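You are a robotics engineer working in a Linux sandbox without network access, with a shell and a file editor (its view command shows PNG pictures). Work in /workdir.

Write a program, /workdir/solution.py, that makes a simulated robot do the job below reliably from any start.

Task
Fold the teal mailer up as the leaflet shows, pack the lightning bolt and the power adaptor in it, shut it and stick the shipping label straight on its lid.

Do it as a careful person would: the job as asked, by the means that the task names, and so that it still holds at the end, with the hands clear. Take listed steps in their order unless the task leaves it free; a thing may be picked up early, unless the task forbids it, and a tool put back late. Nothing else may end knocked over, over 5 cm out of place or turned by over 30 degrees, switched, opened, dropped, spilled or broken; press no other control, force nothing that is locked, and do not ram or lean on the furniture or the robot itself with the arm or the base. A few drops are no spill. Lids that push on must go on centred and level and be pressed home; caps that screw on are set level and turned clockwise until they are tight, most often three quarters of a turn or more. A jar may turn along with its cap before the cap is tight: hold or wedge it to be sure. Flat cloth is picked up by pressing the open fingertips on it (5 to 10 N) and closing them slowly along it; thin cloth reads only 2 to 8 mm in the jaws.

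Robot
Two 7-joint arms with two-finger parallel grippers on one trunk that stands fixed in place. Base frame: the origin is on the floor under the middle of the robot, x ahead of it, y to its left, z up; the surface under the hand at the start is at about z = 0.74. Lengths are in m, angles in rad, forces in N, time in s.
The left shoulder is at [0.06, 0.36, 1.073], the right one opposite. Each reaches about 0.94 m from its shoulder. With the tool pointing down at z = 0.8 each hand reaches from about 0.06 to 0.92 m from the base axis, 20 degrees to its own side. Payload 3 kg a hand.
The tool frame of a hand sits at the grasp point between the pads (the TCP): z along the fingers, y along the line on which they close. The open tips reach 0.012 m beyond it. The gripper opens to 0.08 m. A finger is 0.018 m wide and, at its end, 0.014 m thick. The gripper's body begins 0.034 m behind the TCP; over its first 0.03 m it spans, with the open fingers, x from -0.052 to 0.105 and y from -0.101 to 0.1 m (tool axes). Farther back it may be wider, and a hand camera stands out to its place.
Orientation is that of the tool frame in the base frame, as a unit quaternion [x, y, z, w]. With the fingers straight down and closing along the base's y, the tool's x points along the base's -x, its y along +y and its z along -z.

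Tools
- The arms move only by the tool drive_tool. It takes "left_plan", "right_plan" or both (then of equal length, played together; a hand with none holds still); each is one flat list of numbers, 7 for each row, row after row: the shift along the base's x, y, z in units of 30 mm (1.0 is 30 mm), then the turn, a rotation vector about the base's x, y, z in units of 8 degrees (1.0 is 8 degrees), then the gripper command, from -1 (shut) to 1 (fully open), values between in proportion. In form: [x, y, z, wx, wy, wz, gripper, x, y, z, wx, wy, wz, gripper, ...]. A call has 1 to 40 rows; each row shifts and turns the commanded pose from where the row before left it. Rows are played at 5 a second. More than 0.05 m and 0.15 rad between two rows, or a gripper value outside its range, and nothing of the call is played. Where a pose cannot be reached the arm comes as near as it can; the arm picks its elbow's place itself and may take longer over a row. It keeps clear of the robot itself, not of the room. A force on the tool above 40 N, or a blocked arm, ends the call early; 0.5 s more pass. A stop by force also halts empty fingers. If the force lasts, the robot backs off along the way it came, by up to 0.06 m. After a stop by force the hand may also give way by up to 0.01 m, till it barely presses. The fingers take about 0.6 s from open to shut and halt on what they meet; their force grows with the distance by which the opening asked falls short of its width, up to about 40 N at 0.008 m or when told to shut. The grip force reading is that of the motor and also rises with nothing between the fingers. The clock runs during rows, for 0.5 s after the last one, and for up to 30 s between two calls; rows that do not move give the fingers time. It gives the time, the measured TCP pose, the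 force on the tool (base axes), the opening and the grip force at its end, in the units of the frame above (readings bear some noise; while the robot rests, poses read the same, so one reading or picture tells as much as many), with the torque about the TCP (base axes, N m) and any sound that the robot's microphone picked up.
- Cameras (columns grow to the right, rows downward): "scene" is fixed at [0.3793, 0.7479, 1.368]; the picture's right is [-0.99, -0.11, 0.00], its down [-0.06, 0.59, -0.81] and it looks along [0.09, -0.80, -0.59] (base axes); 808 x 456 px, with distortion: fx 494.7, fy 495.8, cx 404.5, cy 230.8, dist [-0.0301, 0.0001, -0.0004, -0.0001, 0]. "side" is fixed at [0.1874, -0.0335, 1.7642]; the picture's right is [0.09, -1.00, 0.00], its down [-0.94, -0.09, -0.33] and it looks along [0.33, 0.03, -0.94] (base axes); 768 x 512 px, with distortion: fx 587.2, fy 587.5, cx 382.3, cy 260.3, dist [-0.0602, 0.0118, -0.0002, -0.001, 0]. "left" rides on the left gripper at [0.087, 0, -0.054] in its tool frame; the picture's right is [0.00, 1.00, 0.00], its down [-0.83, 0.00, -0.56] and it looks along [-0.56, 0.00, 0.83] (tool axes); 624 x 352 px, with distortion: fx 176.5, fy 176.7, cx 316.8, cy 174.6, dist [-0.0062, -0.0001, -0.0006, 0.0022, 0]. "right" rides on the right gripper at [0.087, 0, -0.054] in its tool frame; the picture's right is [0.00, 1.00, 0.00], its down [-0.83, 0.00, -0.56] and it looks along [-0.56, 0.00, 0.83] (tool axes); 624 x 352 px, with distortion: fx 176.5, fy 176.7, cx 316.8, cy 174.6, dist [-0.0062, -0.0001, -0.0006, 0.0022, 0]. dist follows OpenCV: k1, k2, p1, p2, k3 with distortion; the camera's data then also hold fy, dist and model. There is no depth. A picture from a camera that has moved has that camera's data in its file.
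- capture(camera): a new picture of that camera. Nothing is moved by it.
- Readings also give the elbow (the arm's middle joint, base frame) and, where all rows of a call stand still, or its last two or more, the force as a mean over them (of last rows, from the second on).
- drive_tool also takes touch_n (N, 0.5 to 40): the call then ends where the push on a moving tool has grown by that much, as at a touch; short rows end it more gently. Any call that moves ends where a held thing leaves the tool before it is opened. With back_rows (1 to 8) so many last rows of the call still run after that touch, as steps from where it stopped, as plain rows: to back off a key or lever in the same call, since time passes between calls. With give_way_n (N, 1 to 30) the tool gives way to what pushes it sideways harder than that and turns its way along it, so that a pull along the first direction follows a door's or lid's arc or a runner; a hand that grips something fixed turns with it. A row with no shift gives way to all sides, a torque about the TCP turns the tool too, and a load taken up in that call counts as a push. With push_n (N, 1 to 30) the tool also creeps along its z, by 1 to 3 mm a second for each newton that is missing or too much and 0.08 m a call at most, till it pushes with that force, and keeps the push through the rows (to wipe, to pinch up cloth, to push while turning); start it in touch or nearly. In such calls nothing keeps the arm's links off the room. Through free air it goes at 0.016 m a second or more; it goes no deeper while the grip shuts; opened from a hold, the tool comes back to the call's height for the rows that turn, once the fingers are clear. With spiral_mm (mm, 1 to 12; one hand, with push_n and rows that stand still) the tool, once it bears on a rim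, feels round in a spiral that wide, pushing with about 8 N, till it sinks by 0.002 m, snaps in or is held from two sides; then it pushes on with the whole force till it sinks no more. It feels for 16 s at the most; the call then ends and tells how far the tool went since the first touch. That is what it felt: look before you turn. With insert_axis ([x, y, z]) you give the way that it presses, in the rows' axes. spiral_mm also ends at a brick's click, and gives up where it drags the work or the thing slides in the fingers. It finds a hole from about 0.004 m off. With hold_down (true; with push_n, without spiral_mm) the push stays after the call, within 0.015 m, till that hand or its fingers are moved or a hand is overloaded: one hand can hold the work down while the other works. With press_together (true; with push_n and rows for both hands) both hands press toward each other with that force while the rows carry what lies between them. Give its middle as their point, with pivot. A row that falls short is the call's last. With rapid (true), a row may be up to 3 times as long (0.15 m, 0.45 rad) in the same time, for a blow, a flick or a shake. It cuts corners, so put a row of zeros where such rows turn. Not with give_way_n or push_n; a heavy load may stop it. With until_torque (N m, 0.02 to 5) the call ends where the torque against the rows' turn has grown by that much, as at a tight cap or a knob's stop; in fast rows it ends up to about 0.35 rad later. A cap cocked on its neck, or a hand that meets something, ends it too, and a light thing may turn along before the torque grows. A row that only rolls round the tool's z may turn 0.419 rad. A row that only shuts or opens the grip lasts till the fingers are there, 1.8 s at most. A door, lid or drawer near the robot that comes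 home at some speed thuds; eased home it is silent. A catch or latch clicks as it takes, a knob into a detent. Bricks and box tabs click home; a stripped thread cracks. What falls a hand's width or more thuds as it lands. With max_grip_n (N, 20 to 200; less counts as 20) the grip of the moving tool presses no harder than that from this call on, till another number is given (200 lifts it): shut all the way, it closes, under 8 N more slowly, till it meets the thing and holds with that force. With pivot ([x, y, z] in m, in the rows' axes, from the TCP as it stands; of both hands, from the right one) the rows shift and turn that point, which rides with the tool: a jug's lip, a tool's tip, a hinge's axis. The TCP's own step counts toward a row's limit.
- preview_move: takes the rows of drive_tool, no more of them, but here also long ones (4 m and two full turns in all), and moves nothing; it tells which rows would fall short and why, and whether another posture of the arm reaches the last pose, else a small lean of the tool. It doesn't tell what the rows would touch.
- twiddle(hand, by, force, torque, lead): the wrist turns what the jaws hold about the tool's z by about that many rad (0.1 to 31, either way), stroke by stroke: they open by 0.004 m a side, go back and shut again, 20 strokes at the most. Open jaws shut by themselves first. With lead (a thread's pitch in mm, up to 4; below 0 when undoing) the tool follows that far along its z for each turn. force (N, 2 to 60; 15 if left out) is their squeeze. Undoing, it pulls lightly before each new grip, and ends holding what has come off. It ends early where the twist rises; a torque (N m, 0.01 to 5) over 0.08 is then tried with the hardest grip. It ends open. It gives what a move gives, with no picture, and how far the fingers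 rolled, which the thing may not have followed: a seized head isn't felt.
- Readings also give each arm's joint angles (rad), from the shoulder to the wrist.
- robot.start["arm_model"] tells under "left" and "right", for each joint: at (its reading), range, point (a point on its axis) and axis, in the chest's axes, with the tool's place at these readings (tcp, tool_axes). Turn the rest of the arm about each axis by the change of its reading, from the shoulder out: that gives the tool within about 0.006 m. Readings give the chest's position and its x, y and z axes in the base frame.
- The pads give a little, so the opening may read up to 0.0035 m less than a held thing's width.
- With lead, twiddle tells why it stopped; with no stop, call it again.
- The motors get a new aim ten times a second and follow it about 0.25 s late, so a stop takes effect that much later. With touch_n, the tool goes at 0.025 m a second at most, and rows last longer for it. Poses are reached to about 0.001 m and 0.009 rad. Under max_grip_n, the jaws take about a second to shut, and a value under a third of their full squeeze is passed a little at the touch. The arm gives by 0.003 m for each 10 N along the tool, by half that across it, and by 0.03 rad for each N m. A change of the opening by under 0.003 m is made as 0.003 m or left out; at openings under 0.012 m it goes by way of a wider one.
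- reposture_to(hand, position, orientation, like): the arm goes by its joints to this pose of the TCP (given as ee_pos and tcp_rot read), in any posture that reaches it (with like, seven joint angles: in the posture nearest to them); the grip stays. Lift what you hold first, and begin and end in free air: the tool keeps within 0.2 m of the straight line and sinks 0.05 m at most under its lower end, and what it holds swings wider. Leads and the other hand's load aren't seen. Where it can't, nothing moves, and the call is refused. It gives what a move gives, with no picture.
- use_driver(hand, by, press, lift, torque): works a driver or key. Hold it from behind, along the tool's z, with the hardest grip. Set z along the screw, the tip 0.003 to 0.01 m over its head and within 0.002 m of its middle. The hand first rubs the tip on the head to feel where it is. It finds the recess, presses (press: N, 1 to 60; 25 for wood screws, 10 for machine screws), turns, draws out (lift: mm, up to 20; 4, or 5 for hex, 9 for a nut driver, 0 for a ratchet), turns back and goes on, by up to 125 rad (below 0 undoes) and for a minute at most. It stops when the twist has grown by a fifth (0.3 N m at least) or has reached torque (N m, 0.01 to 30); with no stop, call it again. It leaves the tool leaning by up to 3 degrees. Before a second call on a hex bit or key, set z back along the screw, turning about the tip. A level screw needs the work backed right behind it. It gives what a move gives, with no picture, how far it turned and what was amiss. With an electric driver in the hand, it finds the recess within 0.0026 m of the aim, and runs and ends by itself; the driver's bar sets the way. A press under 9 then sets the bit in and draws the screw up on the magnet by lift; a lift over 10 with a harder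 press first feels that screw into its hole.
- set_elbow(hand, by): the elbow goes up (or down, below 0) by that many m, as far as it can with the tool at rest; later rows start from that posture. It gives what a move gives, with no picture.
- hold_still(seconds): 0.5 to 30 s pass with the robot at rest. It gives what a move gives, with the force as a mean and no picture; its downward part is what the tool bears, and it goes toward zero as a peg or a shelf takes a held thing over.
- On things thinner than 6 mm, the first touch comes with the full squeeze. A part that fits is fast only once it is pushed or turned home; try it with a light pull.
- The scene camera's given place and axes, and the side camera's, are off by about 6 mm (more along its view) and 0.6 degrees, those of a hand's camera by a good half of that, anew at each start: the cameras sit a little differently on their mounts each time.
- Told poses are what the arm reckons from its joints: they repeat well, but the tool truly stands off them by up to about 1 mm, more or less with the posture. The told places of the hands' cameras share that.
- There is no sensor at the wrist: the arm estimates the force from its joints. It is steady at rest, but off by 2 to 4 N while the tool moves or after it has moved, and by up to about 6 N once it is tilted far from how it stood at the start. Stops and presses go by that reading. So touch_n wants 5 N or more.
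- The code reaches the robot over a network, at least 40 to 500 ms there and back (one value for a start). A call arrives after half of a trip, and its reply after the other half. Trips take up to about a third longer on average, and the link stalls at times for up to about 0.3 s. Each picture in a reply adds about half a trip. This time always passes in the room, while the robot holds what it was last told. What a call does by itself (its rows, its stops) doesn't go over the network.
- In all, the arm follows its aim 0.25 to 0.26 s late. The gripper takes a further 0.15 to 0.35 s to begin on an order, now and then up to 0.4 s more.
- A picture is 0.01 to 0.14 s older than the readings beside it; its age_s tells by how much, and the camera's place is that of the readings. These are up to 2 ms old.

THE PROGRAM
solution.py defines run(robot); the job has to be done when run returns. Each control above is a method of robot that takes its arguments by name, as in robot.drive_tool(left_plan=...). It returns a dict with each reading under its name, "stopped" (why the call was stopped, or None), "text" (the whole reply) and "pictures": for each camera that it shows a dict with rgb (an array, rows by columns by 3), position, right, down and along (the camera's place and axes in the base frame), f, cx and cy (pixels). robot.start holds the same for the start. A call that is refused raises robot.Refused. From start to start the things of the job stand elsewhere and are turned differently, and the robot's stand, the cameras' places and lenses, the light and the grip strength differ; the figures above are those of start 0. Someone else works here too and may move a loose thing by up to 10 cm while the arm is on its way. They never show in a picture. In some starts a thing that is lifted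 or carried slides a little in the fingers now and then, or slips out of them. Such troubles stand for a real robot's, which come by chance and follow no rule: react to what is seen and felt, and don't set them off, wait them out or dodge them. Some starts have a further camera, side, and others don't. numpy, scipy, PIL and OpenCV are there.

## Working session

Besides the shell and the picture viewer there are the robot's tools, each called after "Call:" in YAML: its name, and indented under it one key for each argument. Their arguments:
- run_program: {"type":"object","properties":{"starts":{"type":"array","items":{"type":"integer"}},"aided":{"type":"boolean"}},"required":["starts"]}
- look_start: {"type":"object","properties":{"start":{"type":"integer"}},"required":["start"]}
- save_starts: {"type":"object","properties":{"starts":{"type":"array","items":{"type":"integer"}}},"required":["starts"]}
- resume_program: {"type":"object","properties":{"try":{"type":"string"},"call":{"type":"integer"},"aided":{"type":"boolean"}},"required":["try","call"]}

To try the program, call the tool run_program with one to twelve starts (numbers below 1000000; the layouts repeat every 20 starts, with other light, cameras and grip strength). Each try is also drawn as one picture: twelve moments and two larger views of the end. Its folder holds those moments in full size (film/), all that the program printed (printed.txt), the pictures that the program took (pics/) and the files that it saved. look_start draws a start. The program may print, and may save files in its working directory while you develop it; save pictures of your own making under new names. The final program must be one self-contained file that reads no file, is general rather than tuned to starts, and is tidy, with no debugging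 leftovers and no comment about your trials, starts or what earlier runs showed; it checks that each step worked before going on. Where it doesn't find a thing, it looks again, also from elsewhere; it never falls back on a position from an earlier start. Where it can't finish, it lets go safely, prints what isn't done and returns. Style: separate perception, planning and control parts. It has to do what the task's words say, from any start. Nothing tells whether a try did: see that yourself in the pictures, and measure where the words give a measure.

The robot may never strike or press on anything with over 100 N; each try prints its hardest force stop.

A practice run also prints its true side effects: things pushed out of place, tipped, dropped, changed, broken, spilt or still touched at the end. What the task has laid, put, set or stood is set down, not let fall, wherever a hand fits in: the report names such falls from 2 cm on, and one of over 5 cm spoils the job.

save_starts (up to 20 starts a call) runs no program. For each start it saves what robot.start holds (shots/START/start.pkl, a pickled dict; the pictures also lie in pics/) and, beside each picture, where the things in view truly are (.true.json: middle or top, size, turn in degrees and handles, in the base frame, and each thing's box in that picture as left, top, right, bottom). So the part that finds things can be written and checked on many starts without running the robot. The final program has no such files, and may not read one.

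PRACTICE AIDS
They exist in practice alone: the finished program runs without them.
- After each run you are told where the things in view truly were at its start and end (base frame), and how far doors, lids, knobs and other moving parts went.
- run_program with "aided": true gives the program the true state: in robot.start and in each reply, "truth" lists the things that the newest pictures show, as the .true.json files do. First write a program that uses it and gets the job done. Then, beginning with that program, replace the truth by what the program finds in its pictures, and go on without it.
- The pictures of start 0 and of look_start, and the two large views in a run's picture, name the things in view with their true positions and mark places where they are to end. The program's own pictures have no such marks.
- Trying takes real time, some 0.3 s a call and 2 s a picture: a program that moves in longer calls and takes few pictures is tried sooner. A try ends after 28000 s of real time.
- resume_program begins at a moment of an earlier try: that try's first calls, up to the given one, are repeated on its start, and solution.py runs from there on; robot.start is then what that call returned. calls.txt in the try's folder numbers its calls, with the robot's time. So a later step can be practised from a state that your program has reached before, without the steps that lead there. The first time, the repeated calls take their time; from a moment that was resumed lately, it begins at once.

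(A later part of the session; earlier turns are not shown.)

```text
truly, at the start (base frame, m): teal mailer middle [0.335, -0.046, 0.741], turned -76.0 degrees; lightning bolt middle [0.588, 0.245, 0.748], turned 178.0 degrees; teal mailer inside top [0.339, -0.045, 0.743], turned -76.0 degrees; power adaptor middle [0.416, 0.265, 0.751], turned 141.0 degrees; shipping label middle [0.457, -0.395, 0.815], turned -69.0 degrees; label feeder middle [0.493, -0.381, 0.777], turned -69.0 degrees; teal mailer right lid wing middle [0.53, -0.108, 0.741], turned to 0.0 degrees (shut 90.0, open 0.0); mailer leaflet middle [0.772, -0.038, 0.873], turned -88.0 degrees; teal mailer right back ear middle [0.446, -0.138, 0.741], turned to 0.0 degrees (shut 90.0, open 0.0); teal mailer right inner wall middle [0.38, -0.235, 0.741], turned to 0.0 degrees (shut 90.0, open 0.0); teal mailer right wall top middle [0.372, -0.202, 0.741], turned to 0.0 degrees (shut 90.0, open 0.0); pink neon reel middle [0.775, 0.33, 0.758], turned 12.0 degrees; teal mailer lid middle [0.505, -0.005, 0.741], turned to -0.0 degrees (shut 90.0, open 0.0); teal mailer right outer wall middle [0.364, -0.168, 0.741], turned to -0.0 degrees (shut 90.0, open 0.0); teal mailer tuck flap middle [0.585, 0.014, 0.741], turned to -0.0 degrees (shut 90.0, open 0.0); teal mailer left lid wing middle [0.48, 0.097, 0.741], turned to 0.0 degrees (shut 90.0, open 0.0)
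truly, at the end (base frame, m): teal mailer middle [0.474, -0.001, 0.741], turned -90.0 degrees; lightning bolt middle [0.478, 0.022, 0.751], turned 131.0 degrees; teal mailer inside top [0.478, -0.001, 0.743], turned -90.0 degrees; power adaptor middle [0.469, -0.039, 0.754], turned 179.0 degrees; shipping label middle [0.476, -0.024, 0.804], turned -90.0 degrees; teal mailer left wall top middle [0.474, 0.09, 0.805], turned to 87.3 degrees (shut 90.0, open 0.0); teal mailer right wall top middle [0.473, -0.091, 0.805], turned to 90.0 degrees (shut 90.0, open 0.0); teal mailer right lid wing middle [0.475, -0.08, 0.779], turned to 95.5 degrees (shut 90.0, open 0.0); teal mailer left lid wing middle [0.476, 0.079, 0.779], turned to 95.5 degrees (shut 90.0, open 0.0); teal mailer right outer wall middle [0.473, -0.094, 0.773], turned to 89.6 degrees (shut 90.0, open 0.0); teal mailer left outer wall middle [0.475, 0.093, 0.773], turned to 89.6 degrees (shut 90.0, open 0.0); teal mailer left inner wall middle [0.474, 0.086, 0.774], turned to 92.0 degrees (shut 90.0, open 0.0); teal mailer right inner wall middle [0.473, -0.087, 0.774], turned to 89.4 degrees (shut 90.0, open 0.0); teal mailer left front ear middle [0.443, 0.09, 0.772], turned to 89.5 degrees (shut 90.0, open 0.0); teal mailer right front ear middle [0.442, -0.091, 0.772], turned to 89.5 degrees (shut 90.0, open 0.0); teal mailer right back ear middle [0.504, -0.091, 0.771], turned to 89.5 degrees (shut 90.0, open 0.0)
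truly, parts that move: teal mailer right lid wing turns from 90 (shut) to 0 (open) degrees: 0 at the start, -0.3 to 164.5 on the way, 95.5 at the end; teal mailer right back ear turns from 90 (shut) to 0 (open) degrees: 0 at the start, -14.4 to 151.4 on the way, 89.5 at the end; teal mailer right inner wall turns from 90 (shut) to 0 (open) degrees: 0 at the start, -0.4 to 99.9 on the way, 89.4 at the end; teal mailer right wall top turns from 90 (shut) to 0 (open) degrees: 0 at the start, -0.6 to 99.1 on the way, 90 at the end; teal mailer lid turns from 90 (shut) to 0 (open) degrees: -0 at the start, -0.1 to 91.5 on the way, 91.5 at the end; teal mailer right outer wall turns from 90 (shut) to 0 (open) degrees: -0 at the start, -2.7 to 90.3 on the way, 89.6 at the end; teal mailer tuck flap turns from 90 (shut) to 0 (open) degrees: -0 at the start, -0 to 121.9 on the way, 88.1 at the end; teal mailer left lid wing turns from 90 (shut) to 0 (open) degrees: 0 at the start, -45.4 to 163.9 on the way, 95.5 at the end
The mailer is folded, packed, shut and labelled.

start 617: the program ran to its end; ended at 989 s after 503 calls; force stops 0; side effects: none; picture: runs/113_start617/film.png
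truly, at the start (base frame, m): teal mailer middle [0.439, 0.071, 0.741], turned -49.0 degrees; lightning bolt middle [0.438, 0.399, 0.748], turned -108.0 degrees; teal mailer inside top [0.442, 0.074, 0.743], turned -49.0 degrees; power adaptor middle [0.325, 0.44, 0.751], turned 154.0 degrees; shipping label middle [0.464, -0.241, 0.815], turned -62.0 degrees; teal mailer right front ear middle [0.449, -0.072, 0.741], turned to -0.0 degrees (shut 90.0, open 0.0); teal mailer right outer wall middle [0.521, -0.023, 0.741], turned to -0.0 degrees (shut 90.0, open 0.0); teal mailer right wall top middle [0.544, -0.05, 0.741], turned to 0.0 degrees (shut 90.0, open 0.0); teal mailer right inner wall middle [0.566, -0.075, 0.741], turned to 0.0 degrees (shut 90.0, open 0.0); label feeder middle [0.497, -0.224, 0.777], turned -62.0 degrees; teal mailer front wall middle [0.373, 0.014, 0.741], turned to 0.0 degrees (shut 90.0, open 0.0); teal mailer right back ear middle [0.58, 0.041, 0.741], turned to 0.0 degrees (shut 90.0, open 0.0); teal mailer back wall middle [0.506, 0.129, 0.741], turned to -0.0 degrees (shut 90.0, open 0.0); teal mailer left lid wing middle [0.502, 0.265, 0.741], turned to 0.0 degrees (shut 90.0, open 0.0); teal mailer right lid wing middle [0.64, 0.106, 0.741], turned to 0.0 degrees (shut 90.0, open 0.0); teal mailer left front ear middle [0.298, 0.102, 0.741], turned to -0.0 degrees (shut 90.0, open 0.0)
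truly, at the end (base frame, m): teal mailer middle [0.478, 0.014, 0.741], turned -93.0 degrees; lightning bolt middle [0.478, 0.04, 0.751], turned -49.0 degrees; teal mailer inside top [0.482, 0.014, 0.743], turned -93.0 degrees; power adaptor middle [0.467, -0.024, 0.754], turned 175.0 degrees; shipping label middle [0.478, -0.006, 0.804], turned -93.0 degrees; teal mailer right wall top middle [0.473, -0.076, 0.805], turned to 89.0 degrees (shut 90.0, open 0.0); teal mailer left wall top middle [0.483, 0.104, 0.805], turned to 88.0 degrees (shut 90.0, open 0.0); label feeder middle [0.497, -0.224, 0.777], turned -62.0 degrees; teal mailer right lid wing middle [0.475, -0.066, 0.779], turned to 94.4 degrees (shut 90.0, open 0.0); teal mailer left lid wing middle [0.484, 0.094, 0.779], turned to 94.1 degrees (shut 90.0, open 0.0); teal mailer right outer wall middle [0.473, -0.079, 0.773], turned to 89.6 degrees (shut 90.0, open 0.0); teal mailer left outer wall middle [0.483, 0.108, 0.773], turned to 89.6 degrees (shut 90.0, open 0.0); teal mailer right inner wall middle [0.473, -0.072, 0.774], turned to 90.3 degrees (shut 90.0, open 0.0); teal mailer left inner wall middle [0.483, 0.1, 0.774], turned to 91.4 degrees (shut 90.0, open 0.0); teal mailer right back ear middle [0.504, -0.078, 0.771], turned to 89.5 degrees (shut 90.0, open 0.0); teal mailer left front ear middle [0.452, 0.106, 0.772], turned to 89.5 degrees (shut 90.0, open 0.0)
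truly, parts that move: teal mailer right front ear turns from 90 (shut) to 0 (open) degrees: -0 at the start, -11.4 to 144.9 on the way, 89.5 at the end; teal mailer right outer wall turns from 90 (shut) to 0 (open) degrees: -0 at the start, -2.6 to 90.5 on the way, 89.6 at the end; teal mailer right wall top turns from 90 (shut) to 0 (open) degrees: 0 at the start, -0.5 to 98.9 on the way, 89 at the end; teal mailer right inner wall turns from 90 (shut) to 0 (open) degrees: 0 at the start, -0.3 to 109.9 on the way, 90.3 at the end; teal mailer front wall turns from 90 (shut) to 0 (open) degrees: 0 at the start, 0 to 141.9 on the way, 89.4 at the end; teal mailer right back ear turns from 90 (shut) to 0 (open) degrees: 0 at the start, -14.7 to 153.2 on the way, 89.5 at the end; teal mailer back wall turns from 90 (shut) to 0 (open) degrees: -0 at the start, -0.4 to 143.2 on the way, 90.9 at the end; teal mailer left lid wing turns from 90 (shut) to 0 (open) degrees: 0 at the start, -34 to 163 on the way, 94.1 at the end
The mailer is folded, packed, shut and labelled.
```

```bash
cd /workdir && cat tools/ends.py && python3 tools/ends.py 113; ls runs/113_start600 runs/113_start600/film | head -40
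```

```text
import sys,glob,re
from PIL import Image,ImageDraw
ds=sorted(glob.glob('/workdir/runs/'+sys.argv[1]+'*')); W,H=300,300
S=Image.new('RGB',(W*5,H*((2*len(ds)+4)//5) if len(sys.argv)>2 else H*((len(ds)+4)//5)))
for i,d in enumerate(ds):
    p=sorted(glob.glob(d+'/pics/*_right.png'),key=lambda p:int(re.search(r'(\d+)_right',p)[1]))[-1]
    im=Image.open(p).convert('RGB').crop((262,70,362,170)).resize((W,H),Image.LANCZOS); ImageDraw.Draw(im).text((4,4),d.split('/')[-1],fill=(255,255,0)); S.paste(im,(i%5*W,i//5*H))
S.save('/workdir/view/ends.png')
runs/113_start600:
calls.txt
film
film.png
pics
printed.txt
solution.py

runs/113_start600/film:
00_0s.png
01_43s.png
02_68s.png
03_105s.png
04_162s.png
05_242s.png
06_304s.png
07_421s.png
08_583s.png
09_763s.png
10_846s.png
11_941s.png
```

View /workdir/view/ends.png

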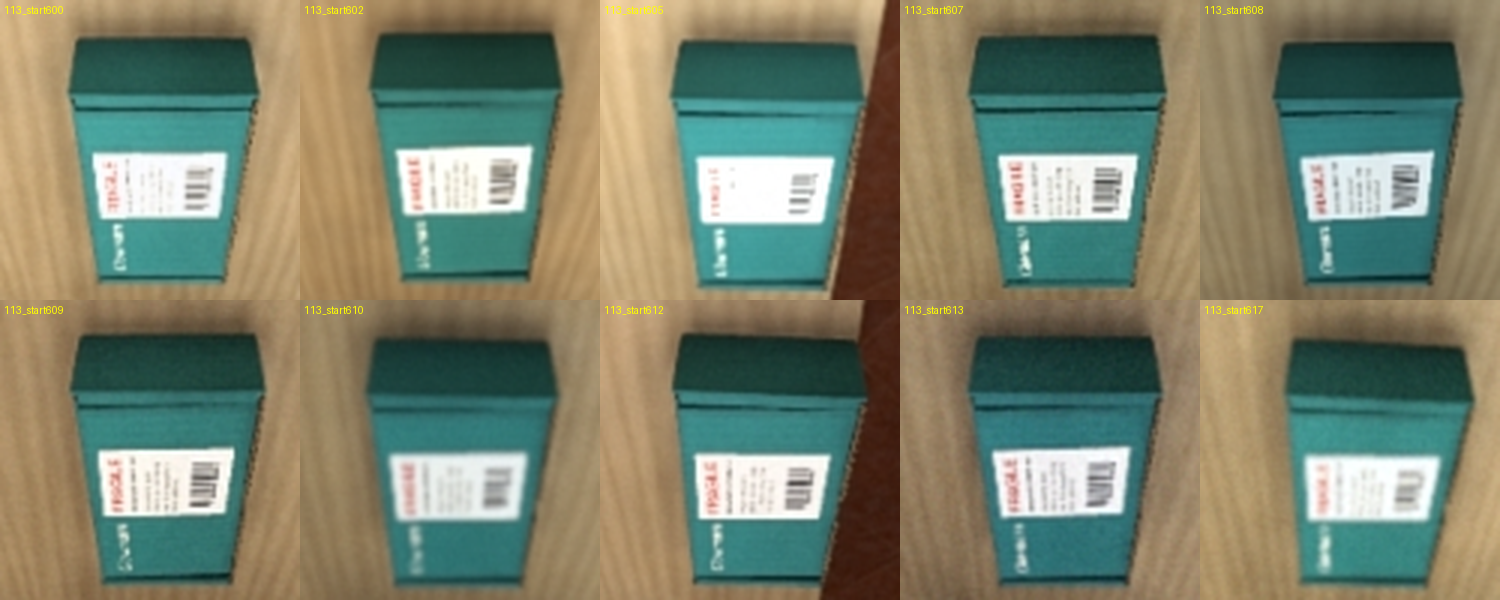

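View /workdir/runs/113_start607/film.png

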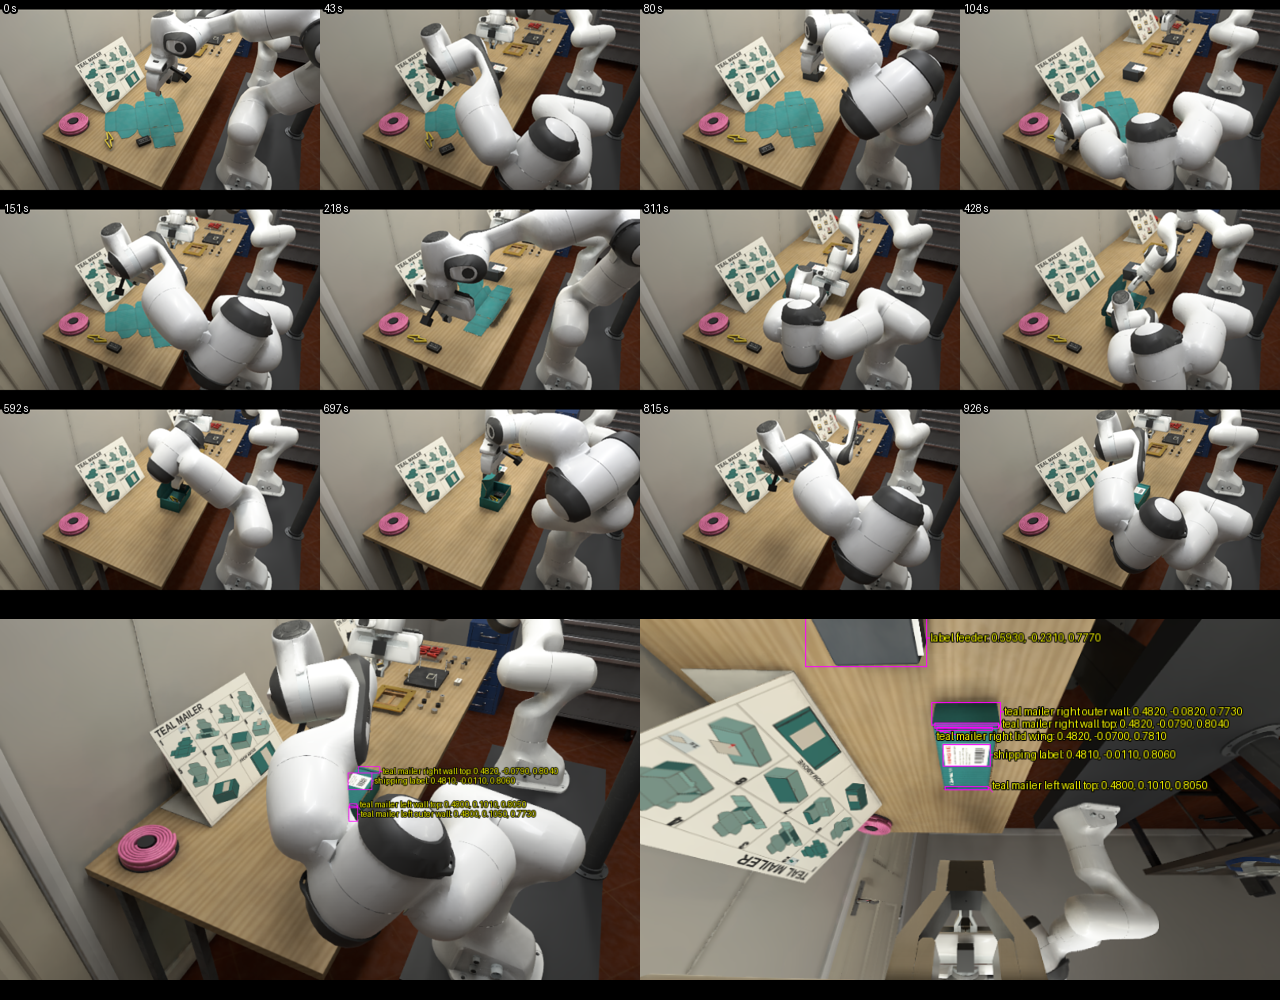

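```bash
cd /workdir && cat tools/stops.py; python3 tools/stops.py 113 2>&1 | tail -30; cat runs/113_start607/printed.txt; grep -n -i "stop\|force" runs/113_start607/calls.txt | head -20; head -5 runs/113_start607/calls.txt | cut -c1-200
```

```text
import sys,pickle,glob,re
for d in sorted(glob.glob('/workdir/runs/'+sys.argv[1]+'*')):
    try: L=pickle.load(open(d+'/log.pkl','rb'))
    except Exception: continue
    D=[l for l in open(d+'/dbg.txt') if re.match(r'\d+ #\d+',l)]
    def ctx(i):
        step=last=''
        for l in D:
            n=int(re.match(r'\d+ #(\d+)',l).group(1))
            if n>i: break
            t=l.split(' ',2)[2].split(':')[0][:28]
            if t.startswith('===='): step=t[5:]; last=''
            else: last=t[:12]
        return step+' / '+last
    print(d.split('/')[-1], f"{L[-1][2].get('clock')}s", [l.split(' ',2)[2].split(':')[0][:70] for l in D if 'TROUBLE' in l or 'NOT DONE' in l or 'CRASH' in l])
    for i,(n,k,r) in enumerate(L):
        s=r.get('stopped')
        if s and 'touch_n' not in k and not('left the tool' in s and len(sys.argv)<3): print('   ',i,ctx(i),'|',s[:90])
Trouble in making room: the power adaptor is not where it was
The mailer is folded, packed, shut and labelled.
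1 1.8 s drive_tool
2 2.9 s hold_still
3 3.0 s capture
4 3.1 s capture
5 5.1 s drive_tool
```

Call:
run_program:
  starts: [601,603,604,606,611,614,615,616,618,619]

```text
start 601: the program ran to its end; ended at 928 s after 479 calls; force stops 0; side effects: none; picture: runs/114_start601/film.png
truly, at the start (base frame, m): teal mailer middle [0.474, 0.034, 0.741], turned -25.0 degrees; lightning bolt middle [0.658, 0.397, 0.748], turned 82.0 degrees; teal mailer inside top [0.476, 0.037, 0.743], turned -25.0 degrees; power adaptor middle [0.483, 0.386, 0.751], turned -124.0 degrees; shipping label middle [0.607, -0.252, 0.815], turned -61.0 degrees; teal mailer tuck flap middle [0.583, 0.266, 0.741], turned to -0.0 degrees (shut 90.0, open 0.0); teal mailer left lid wing middle [0.453, 0.236, 0.741], turned to 0.0 degrees (shut 90.0, open 0.0); teal mailer lid middle [0.548, 0.192, 0.741], turned to -0.0 degrees (shut 90.0, open 0.0); teal mailer front wall middle [0.437, -0.046, 0.741], turned to 0.0 degrees (shut 90.0, open 0.0); teal mailer left front ear middle [0.333, 0.004, 0.741], turned to -0.0 degrees (shut 90.0, open 0.0); teal mailer right front ear middle [0.541, -0.094, 0.741], turned to -0.0 degrees (shut 90.0, open 0.0); teal mailer left back ear middle [0.407, 0.161, 0.741], turned to 0.0 degrees (shut 90.0, open 0.0); teal mailer left outer wall middle [0.361, 0.087, 0.741], turned to -0.0 degrees (shut 90.0, open 0.0); teal mailer left wall top middle [0.329, 0.101, 0.741], turned to -0.0 degrees (shut 90.0, open 0.0); teal mailer right lid wing middle [0.643, 0.147, 0.741], turned to 0.0 degrees (shut 90.0, open 0.0); teal mailer right outer wall middle [0.587, -0.02, 0.741], turned to -0.0 degrees (shut 90.0, open 0.0)
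truly, at the end (base frame, m): teal mailer middle [0.478, 0.002, 0.741], turned -92.0 degrees; lightning bolt middle [0.479, 0.026, 0.751], turned 133.0 degrees; teal mailer inside top [0.482, 0.002, 0.743], turned -92.0 degrees; shipping label middle [0.479, -0.018, 0.804], turned -92.0 degrees; teal mailer right wall top middle [0.475, -0.088, 0.804], turned to 90.9 degrees (shut 90.0, open 0.0); teal mailer left wall top middle [0.481, 0.092, 0.805], turned to 87.0 degrees (shut 90.0, open 0.0); teal mailer right lid wing middle [0.476, -0.078, 0.779], turned to 94.1 degrees (shut 90.0, open 0.0); teal mailer left lid wing middle [0.482, 0.083, 0.779], turned to 92.3 degrees (shut 90.0, open 0.0); teal mailer right outer wall middle [0.475, -0.092, 0.773], turned to 89.6 degrees (shut 90.0, open 0.0); teal mailer left outer wall middle [0.481, 0.095, 0.773], turned to 89.6 degrees (shut 90.0, open 0.0); teal mailer right inner wall middle [0.475, -0.084, 0.773], turned to 88.4 degrees (shut 90.0, open 0.0); teal mailer left inner wall middle [0.481, 0.088, 0.774], turned to 92.3 degrees (shut 90.0, open 0.0); teal mailer right back ear middle [0.506, -0.089, 0.771], turned to 89.5 degrees (shut 90.0, open 0.0); teal mailer left front ear middle [0.449, 0.093, 0.772], turned to 89.5 degrees (shut 90.0, open 0.0); teal mailer right front ear middle [0.443, -0.087, 0.772], turned to 89.5 degrees (shut 90.0, open 0.0); teal mailer left back ear middle [0.512, 0.091, 0.771], turned to 89.5 degrees (shut 90.0, open 0.0)
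truly, parts that move: teal mailer tuck flap turns from 90 (shut) to 0 (open) degrees: -0 at the start, -0 to 121.8 on the way, 88.1 at the end; teal mailer left lid wing turns from 90 (shut) to 0 (open) degrees: 0 at the start, -38.7 to 160.1 on the way, 92.3 at the end; teal mailer lid turns from 90 (shut) to 0 (open) degrees: -0 at the start, -0.3 to 91.5 on the way, 91.5 at the end; teal mailer front wall turns from 90 (shut) to 0 (open) degrees: 0 at the start, 0 to 144 on the way, 89.4 at the end; teal mailer left front ear turns from 90 (shut) to 0 (open) degrees: -0 at the start, -16.4 to 145.9 on the way, 89.5 at the end; teal mailer right front ear turns from 90 (shut) to 0 (open) degrees: -0 at the start, -16.4 to 145.6 on the way, 89.5 at the end; teal mailer left back ear turns from 90 (shut) to 0 (open) degrees: 0 at the start, -15.8 to 153.5 on the way, 89.5 at the end; teal mailer left outer wall turns from 90 (shut) to 0 (open) degrees: -0 at the start, -0.4 to 90.4 on the way, 89.6 at the end
Trouble in packing the lightning bolt: stopped in row 9 (left hand): the held thing left the tool
The mailer is folded, packed, shut and labelled.

start 603: the program ran to its end; ended at 961 s after 484 calls; force stops 1, the hardest at 40 N; side effects: none; picture: runs/114_start603/film.png
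truly, at the start (base frame, m): teal mailer middle [0.5, -0.037, 0.741], turned -86.0 degrees; lightning bolt middle [0.563, 0.415, 0.748], turned -150.0 degrees; teal mailer inside top [0.504, -0.036, 0.743], turned -86.0 degrees; power adaptor middle [0.621, 0.285, 0.751], turned -62.0 degrees; shipping label middle [0.695, -0.324, 0.815], turned -112.0 degrees; teal mailer right back ear middle [0.595, -0.145, 0.741], turned to 0.0 degrees (shut 90.0, open 0.0); teal mailer right outer wall middle [0.509, -0.161, 0.741], turned to -0.0 degrees (shut 90.0, open 0.0); teal mailer right wall top middle [0.511, -0.196, 0.741], turned to 0.0 degrees (shut 90.0, open 0.0); teal mailer left inner wall middle [0.486, 0.157, 0.741], turned to 0.0 degrees (shut 90.0, open 0.0); teal mailer right inner wall middle [0.514, -0.23, 0.741], turned to 0.0 degrees (shut 90.0, open 0.0); teal mailer back wall middle [0.588, -0.03, 0.741], turned to -0.0 degrees (shut 90.0, open 0.0); teal mailer left back ear middle [0.578, 0.084, 0.741], turned to 0.0 degrees (shut 90.0, open 0.0); teal mailer left wall top middle [0.489, 0.123, 0.741], turned to 0.0 degrees (shut 90.0, open 0.0); teal mailer right lid wing middle [0.682, -0.129, 0.741], turned to 0.0 degrees (shut 90.0, open 0.0); teal mailer left lid wing middle [0.667, 0.081, 0.741], turned to 0.0 degrees (shut 90.0, open 0.0); teal mailer right front ear middle [0.422, -0.157, 0.741], turned to -0.0 degrees (shut 90.0, open 0.0)
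truly, at the end (base frame, m): teal mailer middle [0.472, 0.009, 0.741], turned -90.0 degrees; lightning bolt middle [0.469, 0.033, 0.751], turned -46.0 degrees; teal mailer inside top [0.476, 0.009, 0.743], turned -90.0 degrees; power adaptor middle [0.465, -0.03, 0.754], turned -1.0 degrees; shipping label middle [0.471, -0.012, 0.804], turned -90.0 degrees; teal mailer right wall top middle [0.472, -0.081, 0.805], turned to 89.7 degrees (shut 90.0, open 0.0); teal mailer left wall top middle [0.472, 0.099, 0.805], turned to 87.5 degrees (shut 90.0, open 0.0); teal mailer right lid wing middle [0.473, -0.071, 0.779], turned to 93.7 degrees (shut 90.0, open 0.0); teal mailer left lid wing middle [0.473, 0.09, 0.779], turned to 93.0 degrees (shut 90.0, open 0.0); teal mailer right outer wall middle [0.472, -0.084, 0.773], turned to 89.6 degrees (shut 90.0, open 0.0); teal mailer left outer wall middle [0.472, 0.103, 0.773], turned to 89.6 degrees (shut 90.0, open 0.0); teal mailer left inner wall middle [0.472, 0.096, 0.774], turned to 91.8 degrees (shut 90.0, open 0.0); teal mailer right inner wall middle [0.472, -0.077, 0.774], turned to 89.7 degrees (shut 90.0, open 0.0); teal mailer right front ear middle [0.44, -0.081, 0.772], turned to 89.5 degrees (shut 90.0, open 0.0); teal mailer left front ear middle [0.44, 0.099, 0.772], turned to 89.5 degrees (shut 90.0, open 0.0); teal mailer right back ear middle [0.503, -0.081, 0.771], turned to 89.5 degrees (shut 90.0, open 0.0)
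truly, parts that move: teal mailer right back ear turns from 90 (shut) to 0 (open) degrees: 0 at the start, -15.6 to 149.9 on the way, 89.5 at the end; teal mailer right outer wall turns from 90 (shut) to 0 (open) degrees: -0 at the start, -2.6 to 90.4 on the way, 89.6 at the end; teal mailer right wall top turns from 90 (shut) to 0 (open) degrees: 0 at the start, -0.6 to 98.6 on the way, 89.7 at the end; teal mailer left inner wall turns from 90 (shut) to 0 (open) degrees: 0 at the start, 0 to 121.3 on the way, 91.8 at the end; teal mailer right inner wall turns from 90 (shut) to 0 (open) degrees: 0 at the start, -0.4 to 98.8 on the way, 89.7 at the end; teal mailer back wall turns from 90 (shut) to 0 (open) degrees: -0 at the start, -0.3 to 143.4 on the way, 90.9 at the end; teal mailer left back ear turns from 90 (shut) to 0 (open) degrees: 0 at the start, -15.6 to 153.7 on the way, 89.5 at the end; teal mailer left wall top turns from 90 (shut) to 0 (open) degrees: 0 at the start, -0.3 to 89.6 on the way, 87.5 at the end
The mailer is folded, packed, shut and labelled.

start 604: the program ran to its end; ended at 995 s after 515 calls; force stops 1, the hardest at 40 N; side effects: none; picture: runs/114_start604/film.png
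truly, at the start (base frame, m): teal mailer middle [0.519, 0.004, 0.741], turned -118.0 degrees; lightning bolt middle [0.448, 0.271, 0.748], turned -100.0 degrees; teal mailer inside top [0.522, 0.002, 0.743], turned -118.0 degrees; power adaptor middle [0.548, 0.219, 0.751], turned 58.0 degrees; shipping label middle [0.69, -0.424, 0.815], turned -84.0 degrees; teal mailer right back ear middle [0.543, -0.138, 0.741], turned to 0.0 degrees (shut 90.0, open 0.0); teal mailer left front ear middle [0.495, 0.146, 0.741], turned to -0.0 degrees (shut 90.0, open 0.0); teal mailer right lid wing middle [0.625, -0.17, 0.741], turned to 0.0 degrees (shut 90.0, open 0.0); teal mailer right outer wall middle [0.461, -0.107, 0.741], turned to -0.0 degrees (shut 90.0, open 0.0); teal mailer right wall top middle [0.445, -0.138, 0.741], turned to 0.0 degrees (shut 90.0, open 0.0); teal mailer left wall top middle [0.593, 0.146, 0.741], turned to 0.0 degrees (shut 90.0, open 0.0); teal mailer left outer wall middle [0.577, 0.115, 0.741], turned to -0.0 degrees (shut 90.0, open 0.0); teal mailer left inner wall middle [0.609, 0.176, 0.741], turned to 0.0 degrees (shut 90.0, open 0.0); teal mailer right inner wall middle [0.429, -0.168, 0.741], turned to 0.0 degrees (shut 90.0, open 0.0); teal mailer back wall middle [0.597, -0.037, 0.741], turned to -0.0 degrees (shut 90.0, open 0.0); teal mailer lid middle [0.674, -0.076, 0.741], turned to -0.0 degrees (shut 90.0, open 0.0)
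truly, at the end (base frame, m): teal mailer middle [0.473, 0.01, 0.741], turned -88.0 degrees; lightning bolt middle [0.472, 0.034, 0.751], turned -46.0 degrees; teal mailer inside top [0.477, 0.01, 0.743], turned -88.0 degrees; power adaptor middle [0.468, -0.028, 0.754], turned -179.0 degrees; shipping label middle [0.475, -0.01, 0.804], turned -88.0 degrees; teal mailer left wall top middle [0.47, 0.1, 0.805], turned to 86.9 degrees (shut 90.0, open 0.0); teal mailer right wall top middle [0.476, -0.08, 0.804], turned to 91.0 degrees (shut 90.0, open 0.0); teal mailer left lid wing middle [0.472, 0.091, 0.779], turned to 92.3 degrees (shut 90.0, open 0.0); teal mailer right lid wing middle [0.477, -0.07, 0.779], turned to 93.0 degrees (shut 90.0, open 0.0); teal mailer left outer wall middle [0.47, 0.104, 0.773], turned to 89.6 degrees (shut 90.0, open 0.0); teal mailer right outer wall middle [0.477, -0.083, 0.773], turned to 89.6 degrees (shut 90.0, open 0.0); teal mailer left inner wall middle [0.471, 0.097, 0.774], turned to 92.5 degrees (shut 90.0, open 0.0); teal mailer right inner wall middle [0.476, -0.076, 0.773], turned to 88.4 degrees (shut 90.0, open 0.0); teal mailer left back ear middle [0.501, 0.101, 0.771], turned to 89.5 degrees (shut 90.0, open 0.0); teal mailer right front ear middle [0.445, -0.081, 0.772], turned to 89.5 degrees (shut 90.0, open 0.0); teal mailer left front ear middle [0.439, 0.099, 0.772], turned to 89.5 degrees (shut 90.0, open 0.0)
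truly, parts that move: teal mailer right back ear turns from 90 (shut) to 0 (open) degrees: 0 at the start, -16.1 to 148.2 on the way, 89.5 at the end; teal mailer left front ear turns from 90 (shut) to 0 (open) degrees: -0 at the start, -16.2 to 147.6 on the way, 89.5 at the end; teal mailer right lid wing turns from 90 (shut) to 0 (open) degrees: 0 at the start, -0.8 to 160.7 on the way, 93 at the end; teal mailer right outer wall turns from 90 (shut) to 0 (open) degrees: -0 at the start, -2.3 to 90 on the way, 89.6 at the end; teal mailer right wall top turns from 90 (shut) to 0 (open) degrees: 0 at the start, -0.4 to 98.5 on the way, 91 at the end; teal mailer left wall top turns from 90 (shut) to 0 (open) degrees: 0 at the start, -0.3 to 89.2 on the way, 86.9 at the end; teal mailer left outer wall turns from 90 (shut) to 0 (open) degrees: -0 at the start, -0.8 to 90.4 on the way, 89.6 at the end; teal mailer left inner wall turns from 90 (shut) to 0 (open) degrees: 0 at the start, 0 to 119.3 on the way, 92.5 at the end
Trouble in making room: stopped in row 4 (left hand): the held thing left the tool
The mailer is folded, packed, shut and labelled.

start 606: the program ran to its end; ended at 998 s after 490 calls; force stops 1, the hardest at 40 N; side effects: none; picture: runs/114_start606/film.png
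truly, at the start (base frame, m): teal mailer middle [0.457, -0.013, 0.741], turned -78.0 degrees; lightning bolt middle [0.744, 0.174, 0.748], turned 7.0 degrees; teal mailer inside top [0.461, -0.013, 0.743], turned -78.0 degrees; power adaptor middle [0.574, 0.371, 0.751], turned 39.0 degrees; shipping label middle [0.643, -0.276, 0.815], turned -94.0 degrees; label feeder middle [0.681, -0.279, 0.777], turned -94.0 degrees; teal mailer left inner wall middle [0.418, 0.177, 0.741], turned to 0.0 degrees (shut 90.0, open 0.0); teal mailer left wall top middle [0.425, 0.143, 0.741], turned to 0.0 degrees (shut 90.0, open 0.0); teal mailer right lid wing middle [0.649, -0.082, 0.741], turned to 0.0 degrees (shut 90.0, open 0.0); teal mailer right back ear middle [0.565, -0.109, 0.741], turned to 0.0 degrees (shut 90.0, open 0.0); teal mailer left back ear middle [0.519, 0.117, 0.741], turned to 0.0 degrees (shut 90.0, open 0.0); teal mailer left outer wall middle [0.432, 0.109, 0.741], turned to -0.0 degrees (shut 90.0, open 0.0); teal mailer left lid wing middle [0.607, 0.125, 0.741], turned to 0.0 degrees (shut 90.0, open 0.0); teal mailer right inner wall middle [0.495, -0.204, 0.741], turned to 0.0 degrees (shut 90.0, open 0.0); teal mailer right wall top middle [0.489, -0.17, 0.741], turned to 0.0 degrees (shut 90.0, open 0.0); teal mailer right outer wall middle [0.482, -0.136, 0.741], turned to -0.0 degrees (shut 90.0, open 0.0)
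truly, at the end (base frame, m): teal mailer middle [0.479, 0.003, 0.741], turned -92.0 degrees; lightning bolt middle [0.487, 0.024, 0.751], turned -56.0 degrees; teal mailer inside top [0.483, 0.003, 0.743], turned -92.0 degrees; power adaptor middle [0.47, -0.035, 0.754], turned 176.0 degrees; shipping label middle [0.479, -0.018, 0.804], turned -92.0 degrees; teal mailer right wall top middle [0.476, -0.087, 0.804], turned to 90.8 degrees (shut 90.0, open 0.0); teal mailer left wall top middle [0.483, 0.093, 0.805], turned to 87.5 degrees (shut 90.0, open 0.0); teal mailer right lid wing middle [0.477, -0.078, 0.779], turned to 91.3 degrees (shut 90.0, open 0.0); teal mailer left lid wing middle [0.484, 0.083, 0.779], turned to 94.5 degrees (shut 90.0, open 0.0); teal mailer right outer wall middle [0.475, -0.09, 0.773], turned to 89.6 degrees (shut 90.0, open 0.0); teal mailer left outer wall middle [0.483, 0.097, 0.773], turned to 89.6 degrees (shut 90.0, open 0.0); teal mailer right inner wall middle [0.476, -0.083, 0.773], turned to 88.5 degrees (shut 90.0, open 0.0); teal mailer left inner wall middle [0.483, 0.09, 0.774], turned to 91.9 degrees (shut 90.0, open 0.0); teal mailer right back ear middle [0.507, -0.088, 0.771], turned to 89.5 degrees (shut 90.0, open 0.0); teal mailer left front ear middle [0.451, 0.095, 0.772], turned to 89.5 degrees (shut 90.0, open 0.0); teal mailer right front ear middle [0.444, -0.086, 0.772], turned to 89.5 degrees (shut 90.0, open 0.0)
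truly, parts that move: teal mailer left inner wall turns from 90 (shut) to 0 (open) degrees: 0 at the start, 0 to 120.8 on the way, 91.9 at the end; teal mailer left wall top turns from 90 (shut) to 0 (open) degrees: 0 at the start, -0.3 to 89.7 on the way, 87.5 at the end; teal mailer right lid wing turns from 90 (shut) to 0 (open) degrees: 0 at the start, -0.1 to 161 on the way, 91.3 at the end; teal mailer right back ear turns from 90 (shut) to 0 (open) degrees: 0 at the start, -16.7 to 152.3 on the way, 89.5 at the end; teal mailer left back ear turns from 90 (shut) to 0 (open) degrees: 0 at the start, -16.7 to 152.6 on the way, 89.5 at the end; teal mailer left outer wall turns from 90 (shut) to 0 (open) degrees: -0 at the start, -0.1 to 90.4 on the way, 89.6 at the end; teal mailer left lid wing turns from 90 (shut) to 0 (open) degrees: 0 at the start, -44.3 to 163.2 on the way, 94.5 at the end; teal mailer right inner wall turns from 90 (shut) to 0 (open) degrees: 0 at the start, -0.4 to 98.6 on the way, 88.5 at the end
Trouble in creasing the right wing: stopped in row 3 (left hand): the force on the tool passed its limit at 40 N (the readings are from after the stop)
The mailer is folded, packed, shut and labelled.

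start 611: the program ran to its end; ended at 939 s after 457 calls; force stops 0; side effects: none; picture: runs/114_start611/film.png
truly, at the start (base frame, m): teal mailer middle [0.566, 0.016, 0.741], turned -128.0 degrees; lightning bolt middle [0.692, 0.363, 0.748], turned -76.0 degrees; teal mailer inside top [0.569, 0.014, 0.743], turned -128.0 degrees; power adaptor middle [0.497, 0.277, 0.751], turned 5.0 degrees; shipping label middle [0.604, -0.387, 0.815], turned -77.0 degrees; label feeder middle [0.641, -0.379, 0.777], turned -77.0 degrees; teal mailer left front ear middle [0.568, 0.16, 0.741], turned to -0.0 degrees (shut 90.0, open 0.0); teal mailer right lid wing middle [0.64, -0.174, 0.741], turned to 0.0 degrees (shut 90.0, open 0.0); teal mailer front wall middle [0.497, 0.07, 0.741], turned to 0.0 degrees (shut 90.0, open 0.0); teal mailer right back ear middle [0.565, -0.128, 0.741], turned to 0.0 degrees (shut 90.0, open 0.0); teal mailer left outer wall middle [0.643, 0.115, 0.741], turned to -0.0 degrees (shut 90.0, open 0.0); teal mailer left wall top middle [0.664, 0.143, 0.741], turned to 0.0 degrees (shut 90.0, open 0.0); teal mailer tuck flap middle [0.77, -0.141, 0.741], turned to -0.0 degrees (shut 90.0, open 0.0); teal mailer lid middle [0.704, -0.091, 0.741], turned to -0.0 degrees (shut 90.0, open 0.0); teal mailer left inner wall middle [0.685, 0.17, 0.741], turned to 0.0 degrees (shut 90.0, open 0.0); teal mailer back wall middle [0.636, -0.038, 0.741], turned to -0.0 degrees (shut 90.0, open 0.0)
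truly, at the end (base frame, m): teal mailer middle [0.476, 0.009, 0.741], turned -89.0 degrees; lightning bolt middle [0.473, 0.036, 0.751], turned -46.0 degrees; teal mailer inside top [0.48, 0.009, 0.743], turned -89.0 degrees; power adaptor middle [0.471, -0.029, 0.754], turned 0.0 degrees; shipping label middle [0.477, -0.012, 0.804], turned -88.0 degrees; teal mailer left wall top middle [0.473, 0.099, 0.805], turned to 87.1 degrees (shut 90.0, open 0.0); teal mailer right wall top middle [0.478, -0.081, 0.804], turned to 90.5 degrees (shut 90.0, open 0.0); teal mailer left lid wing middle [0.475, 0.089, 0.779], turned to 94.8 degrees (shut 90.0, open 0.0); teal mailer left outer wall middle [0.473, 0.102, 0.773], turned to 89.6 degrees (shut 90.0, open 0.0); teal mailer right lid wing middle [0.479, -0.072, 0.779], turned to 92.9 degrees (shut 90.0, open 0.0); teal mailer left inner wall middle [0.474, 0.095, 0.774], turned to 92.3 degrees (shut 90.0, open 0.0); teal mailer right outer wall middle [0.478, -0.085, 0.773], turned to 89.6 degrees (shut 90.0, open 0.0); teal mailer left back ear middle [0.504, 0.1, 0.771], turned to 89.5 degrees (shut 90.0, open 0.0); teal mailer left front ear middle [0.442, 0.098, 0.772], turned to 89.5 degrees (shut 90.0, open 0.0); teal mailer right inner wall middle [0.478, -0.078, 0.773], turned to 88.9 degrees (shut 90.0, open 0.0); teal mailer right front ear middle [0.446, -0.082, 0.772], turned to 89.5 degrees (shut 90.0, open 0.0)
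truly, parts that move: teal mailer left front ear turns from 90 (shut) to 0 (open) degrees: -0 at the start, -18.5 to 146 on the way, 89.5 at the end; teal mailer right lid wing turns from 90 (shut) to 0 (open) degrees: 0 at the start, 0 to 160.7 on the way, 92.9 at the end; teal mailer front wall turns from 90 (shut) to 0 (open) degrees: 0 at the start, 0 to 144.8 on the way, 89.4 at the end; teal mailer right back ear turns from 90 (shut) to 0 (open) degrees: 0 at the start, -15 to 151.1 on the way, 89.5 at the end; teal mailer left outer wall turns from 90 (shut) to 0 (open) degrees: -0 at the start, -0.4 to 90.4 on the way, 89.6 at the end; teal mailer left wall top turns from 90 (shut) to 0 (open) degrees: 0 at the start, -0.3 to 89.5 on the way, 87.1 at the end; teal mailer tuck flap turns from 90 (shut) to 0 (open) degrees: -0 at the start, -0 to 120.9 on the way, 88.1 at the end; teal mailer lid turns from 90 (shut) to 0 (open) degrees: -0 at the start, -0 to 91.5 on the way, 91.5 at the end
The mailer is folded, packed, shut and labelled.

start 614: the program ran to its end; ended at 998 s after 522 calls; force stops 0; side effects: none; picture: runs/114_start614/film.png
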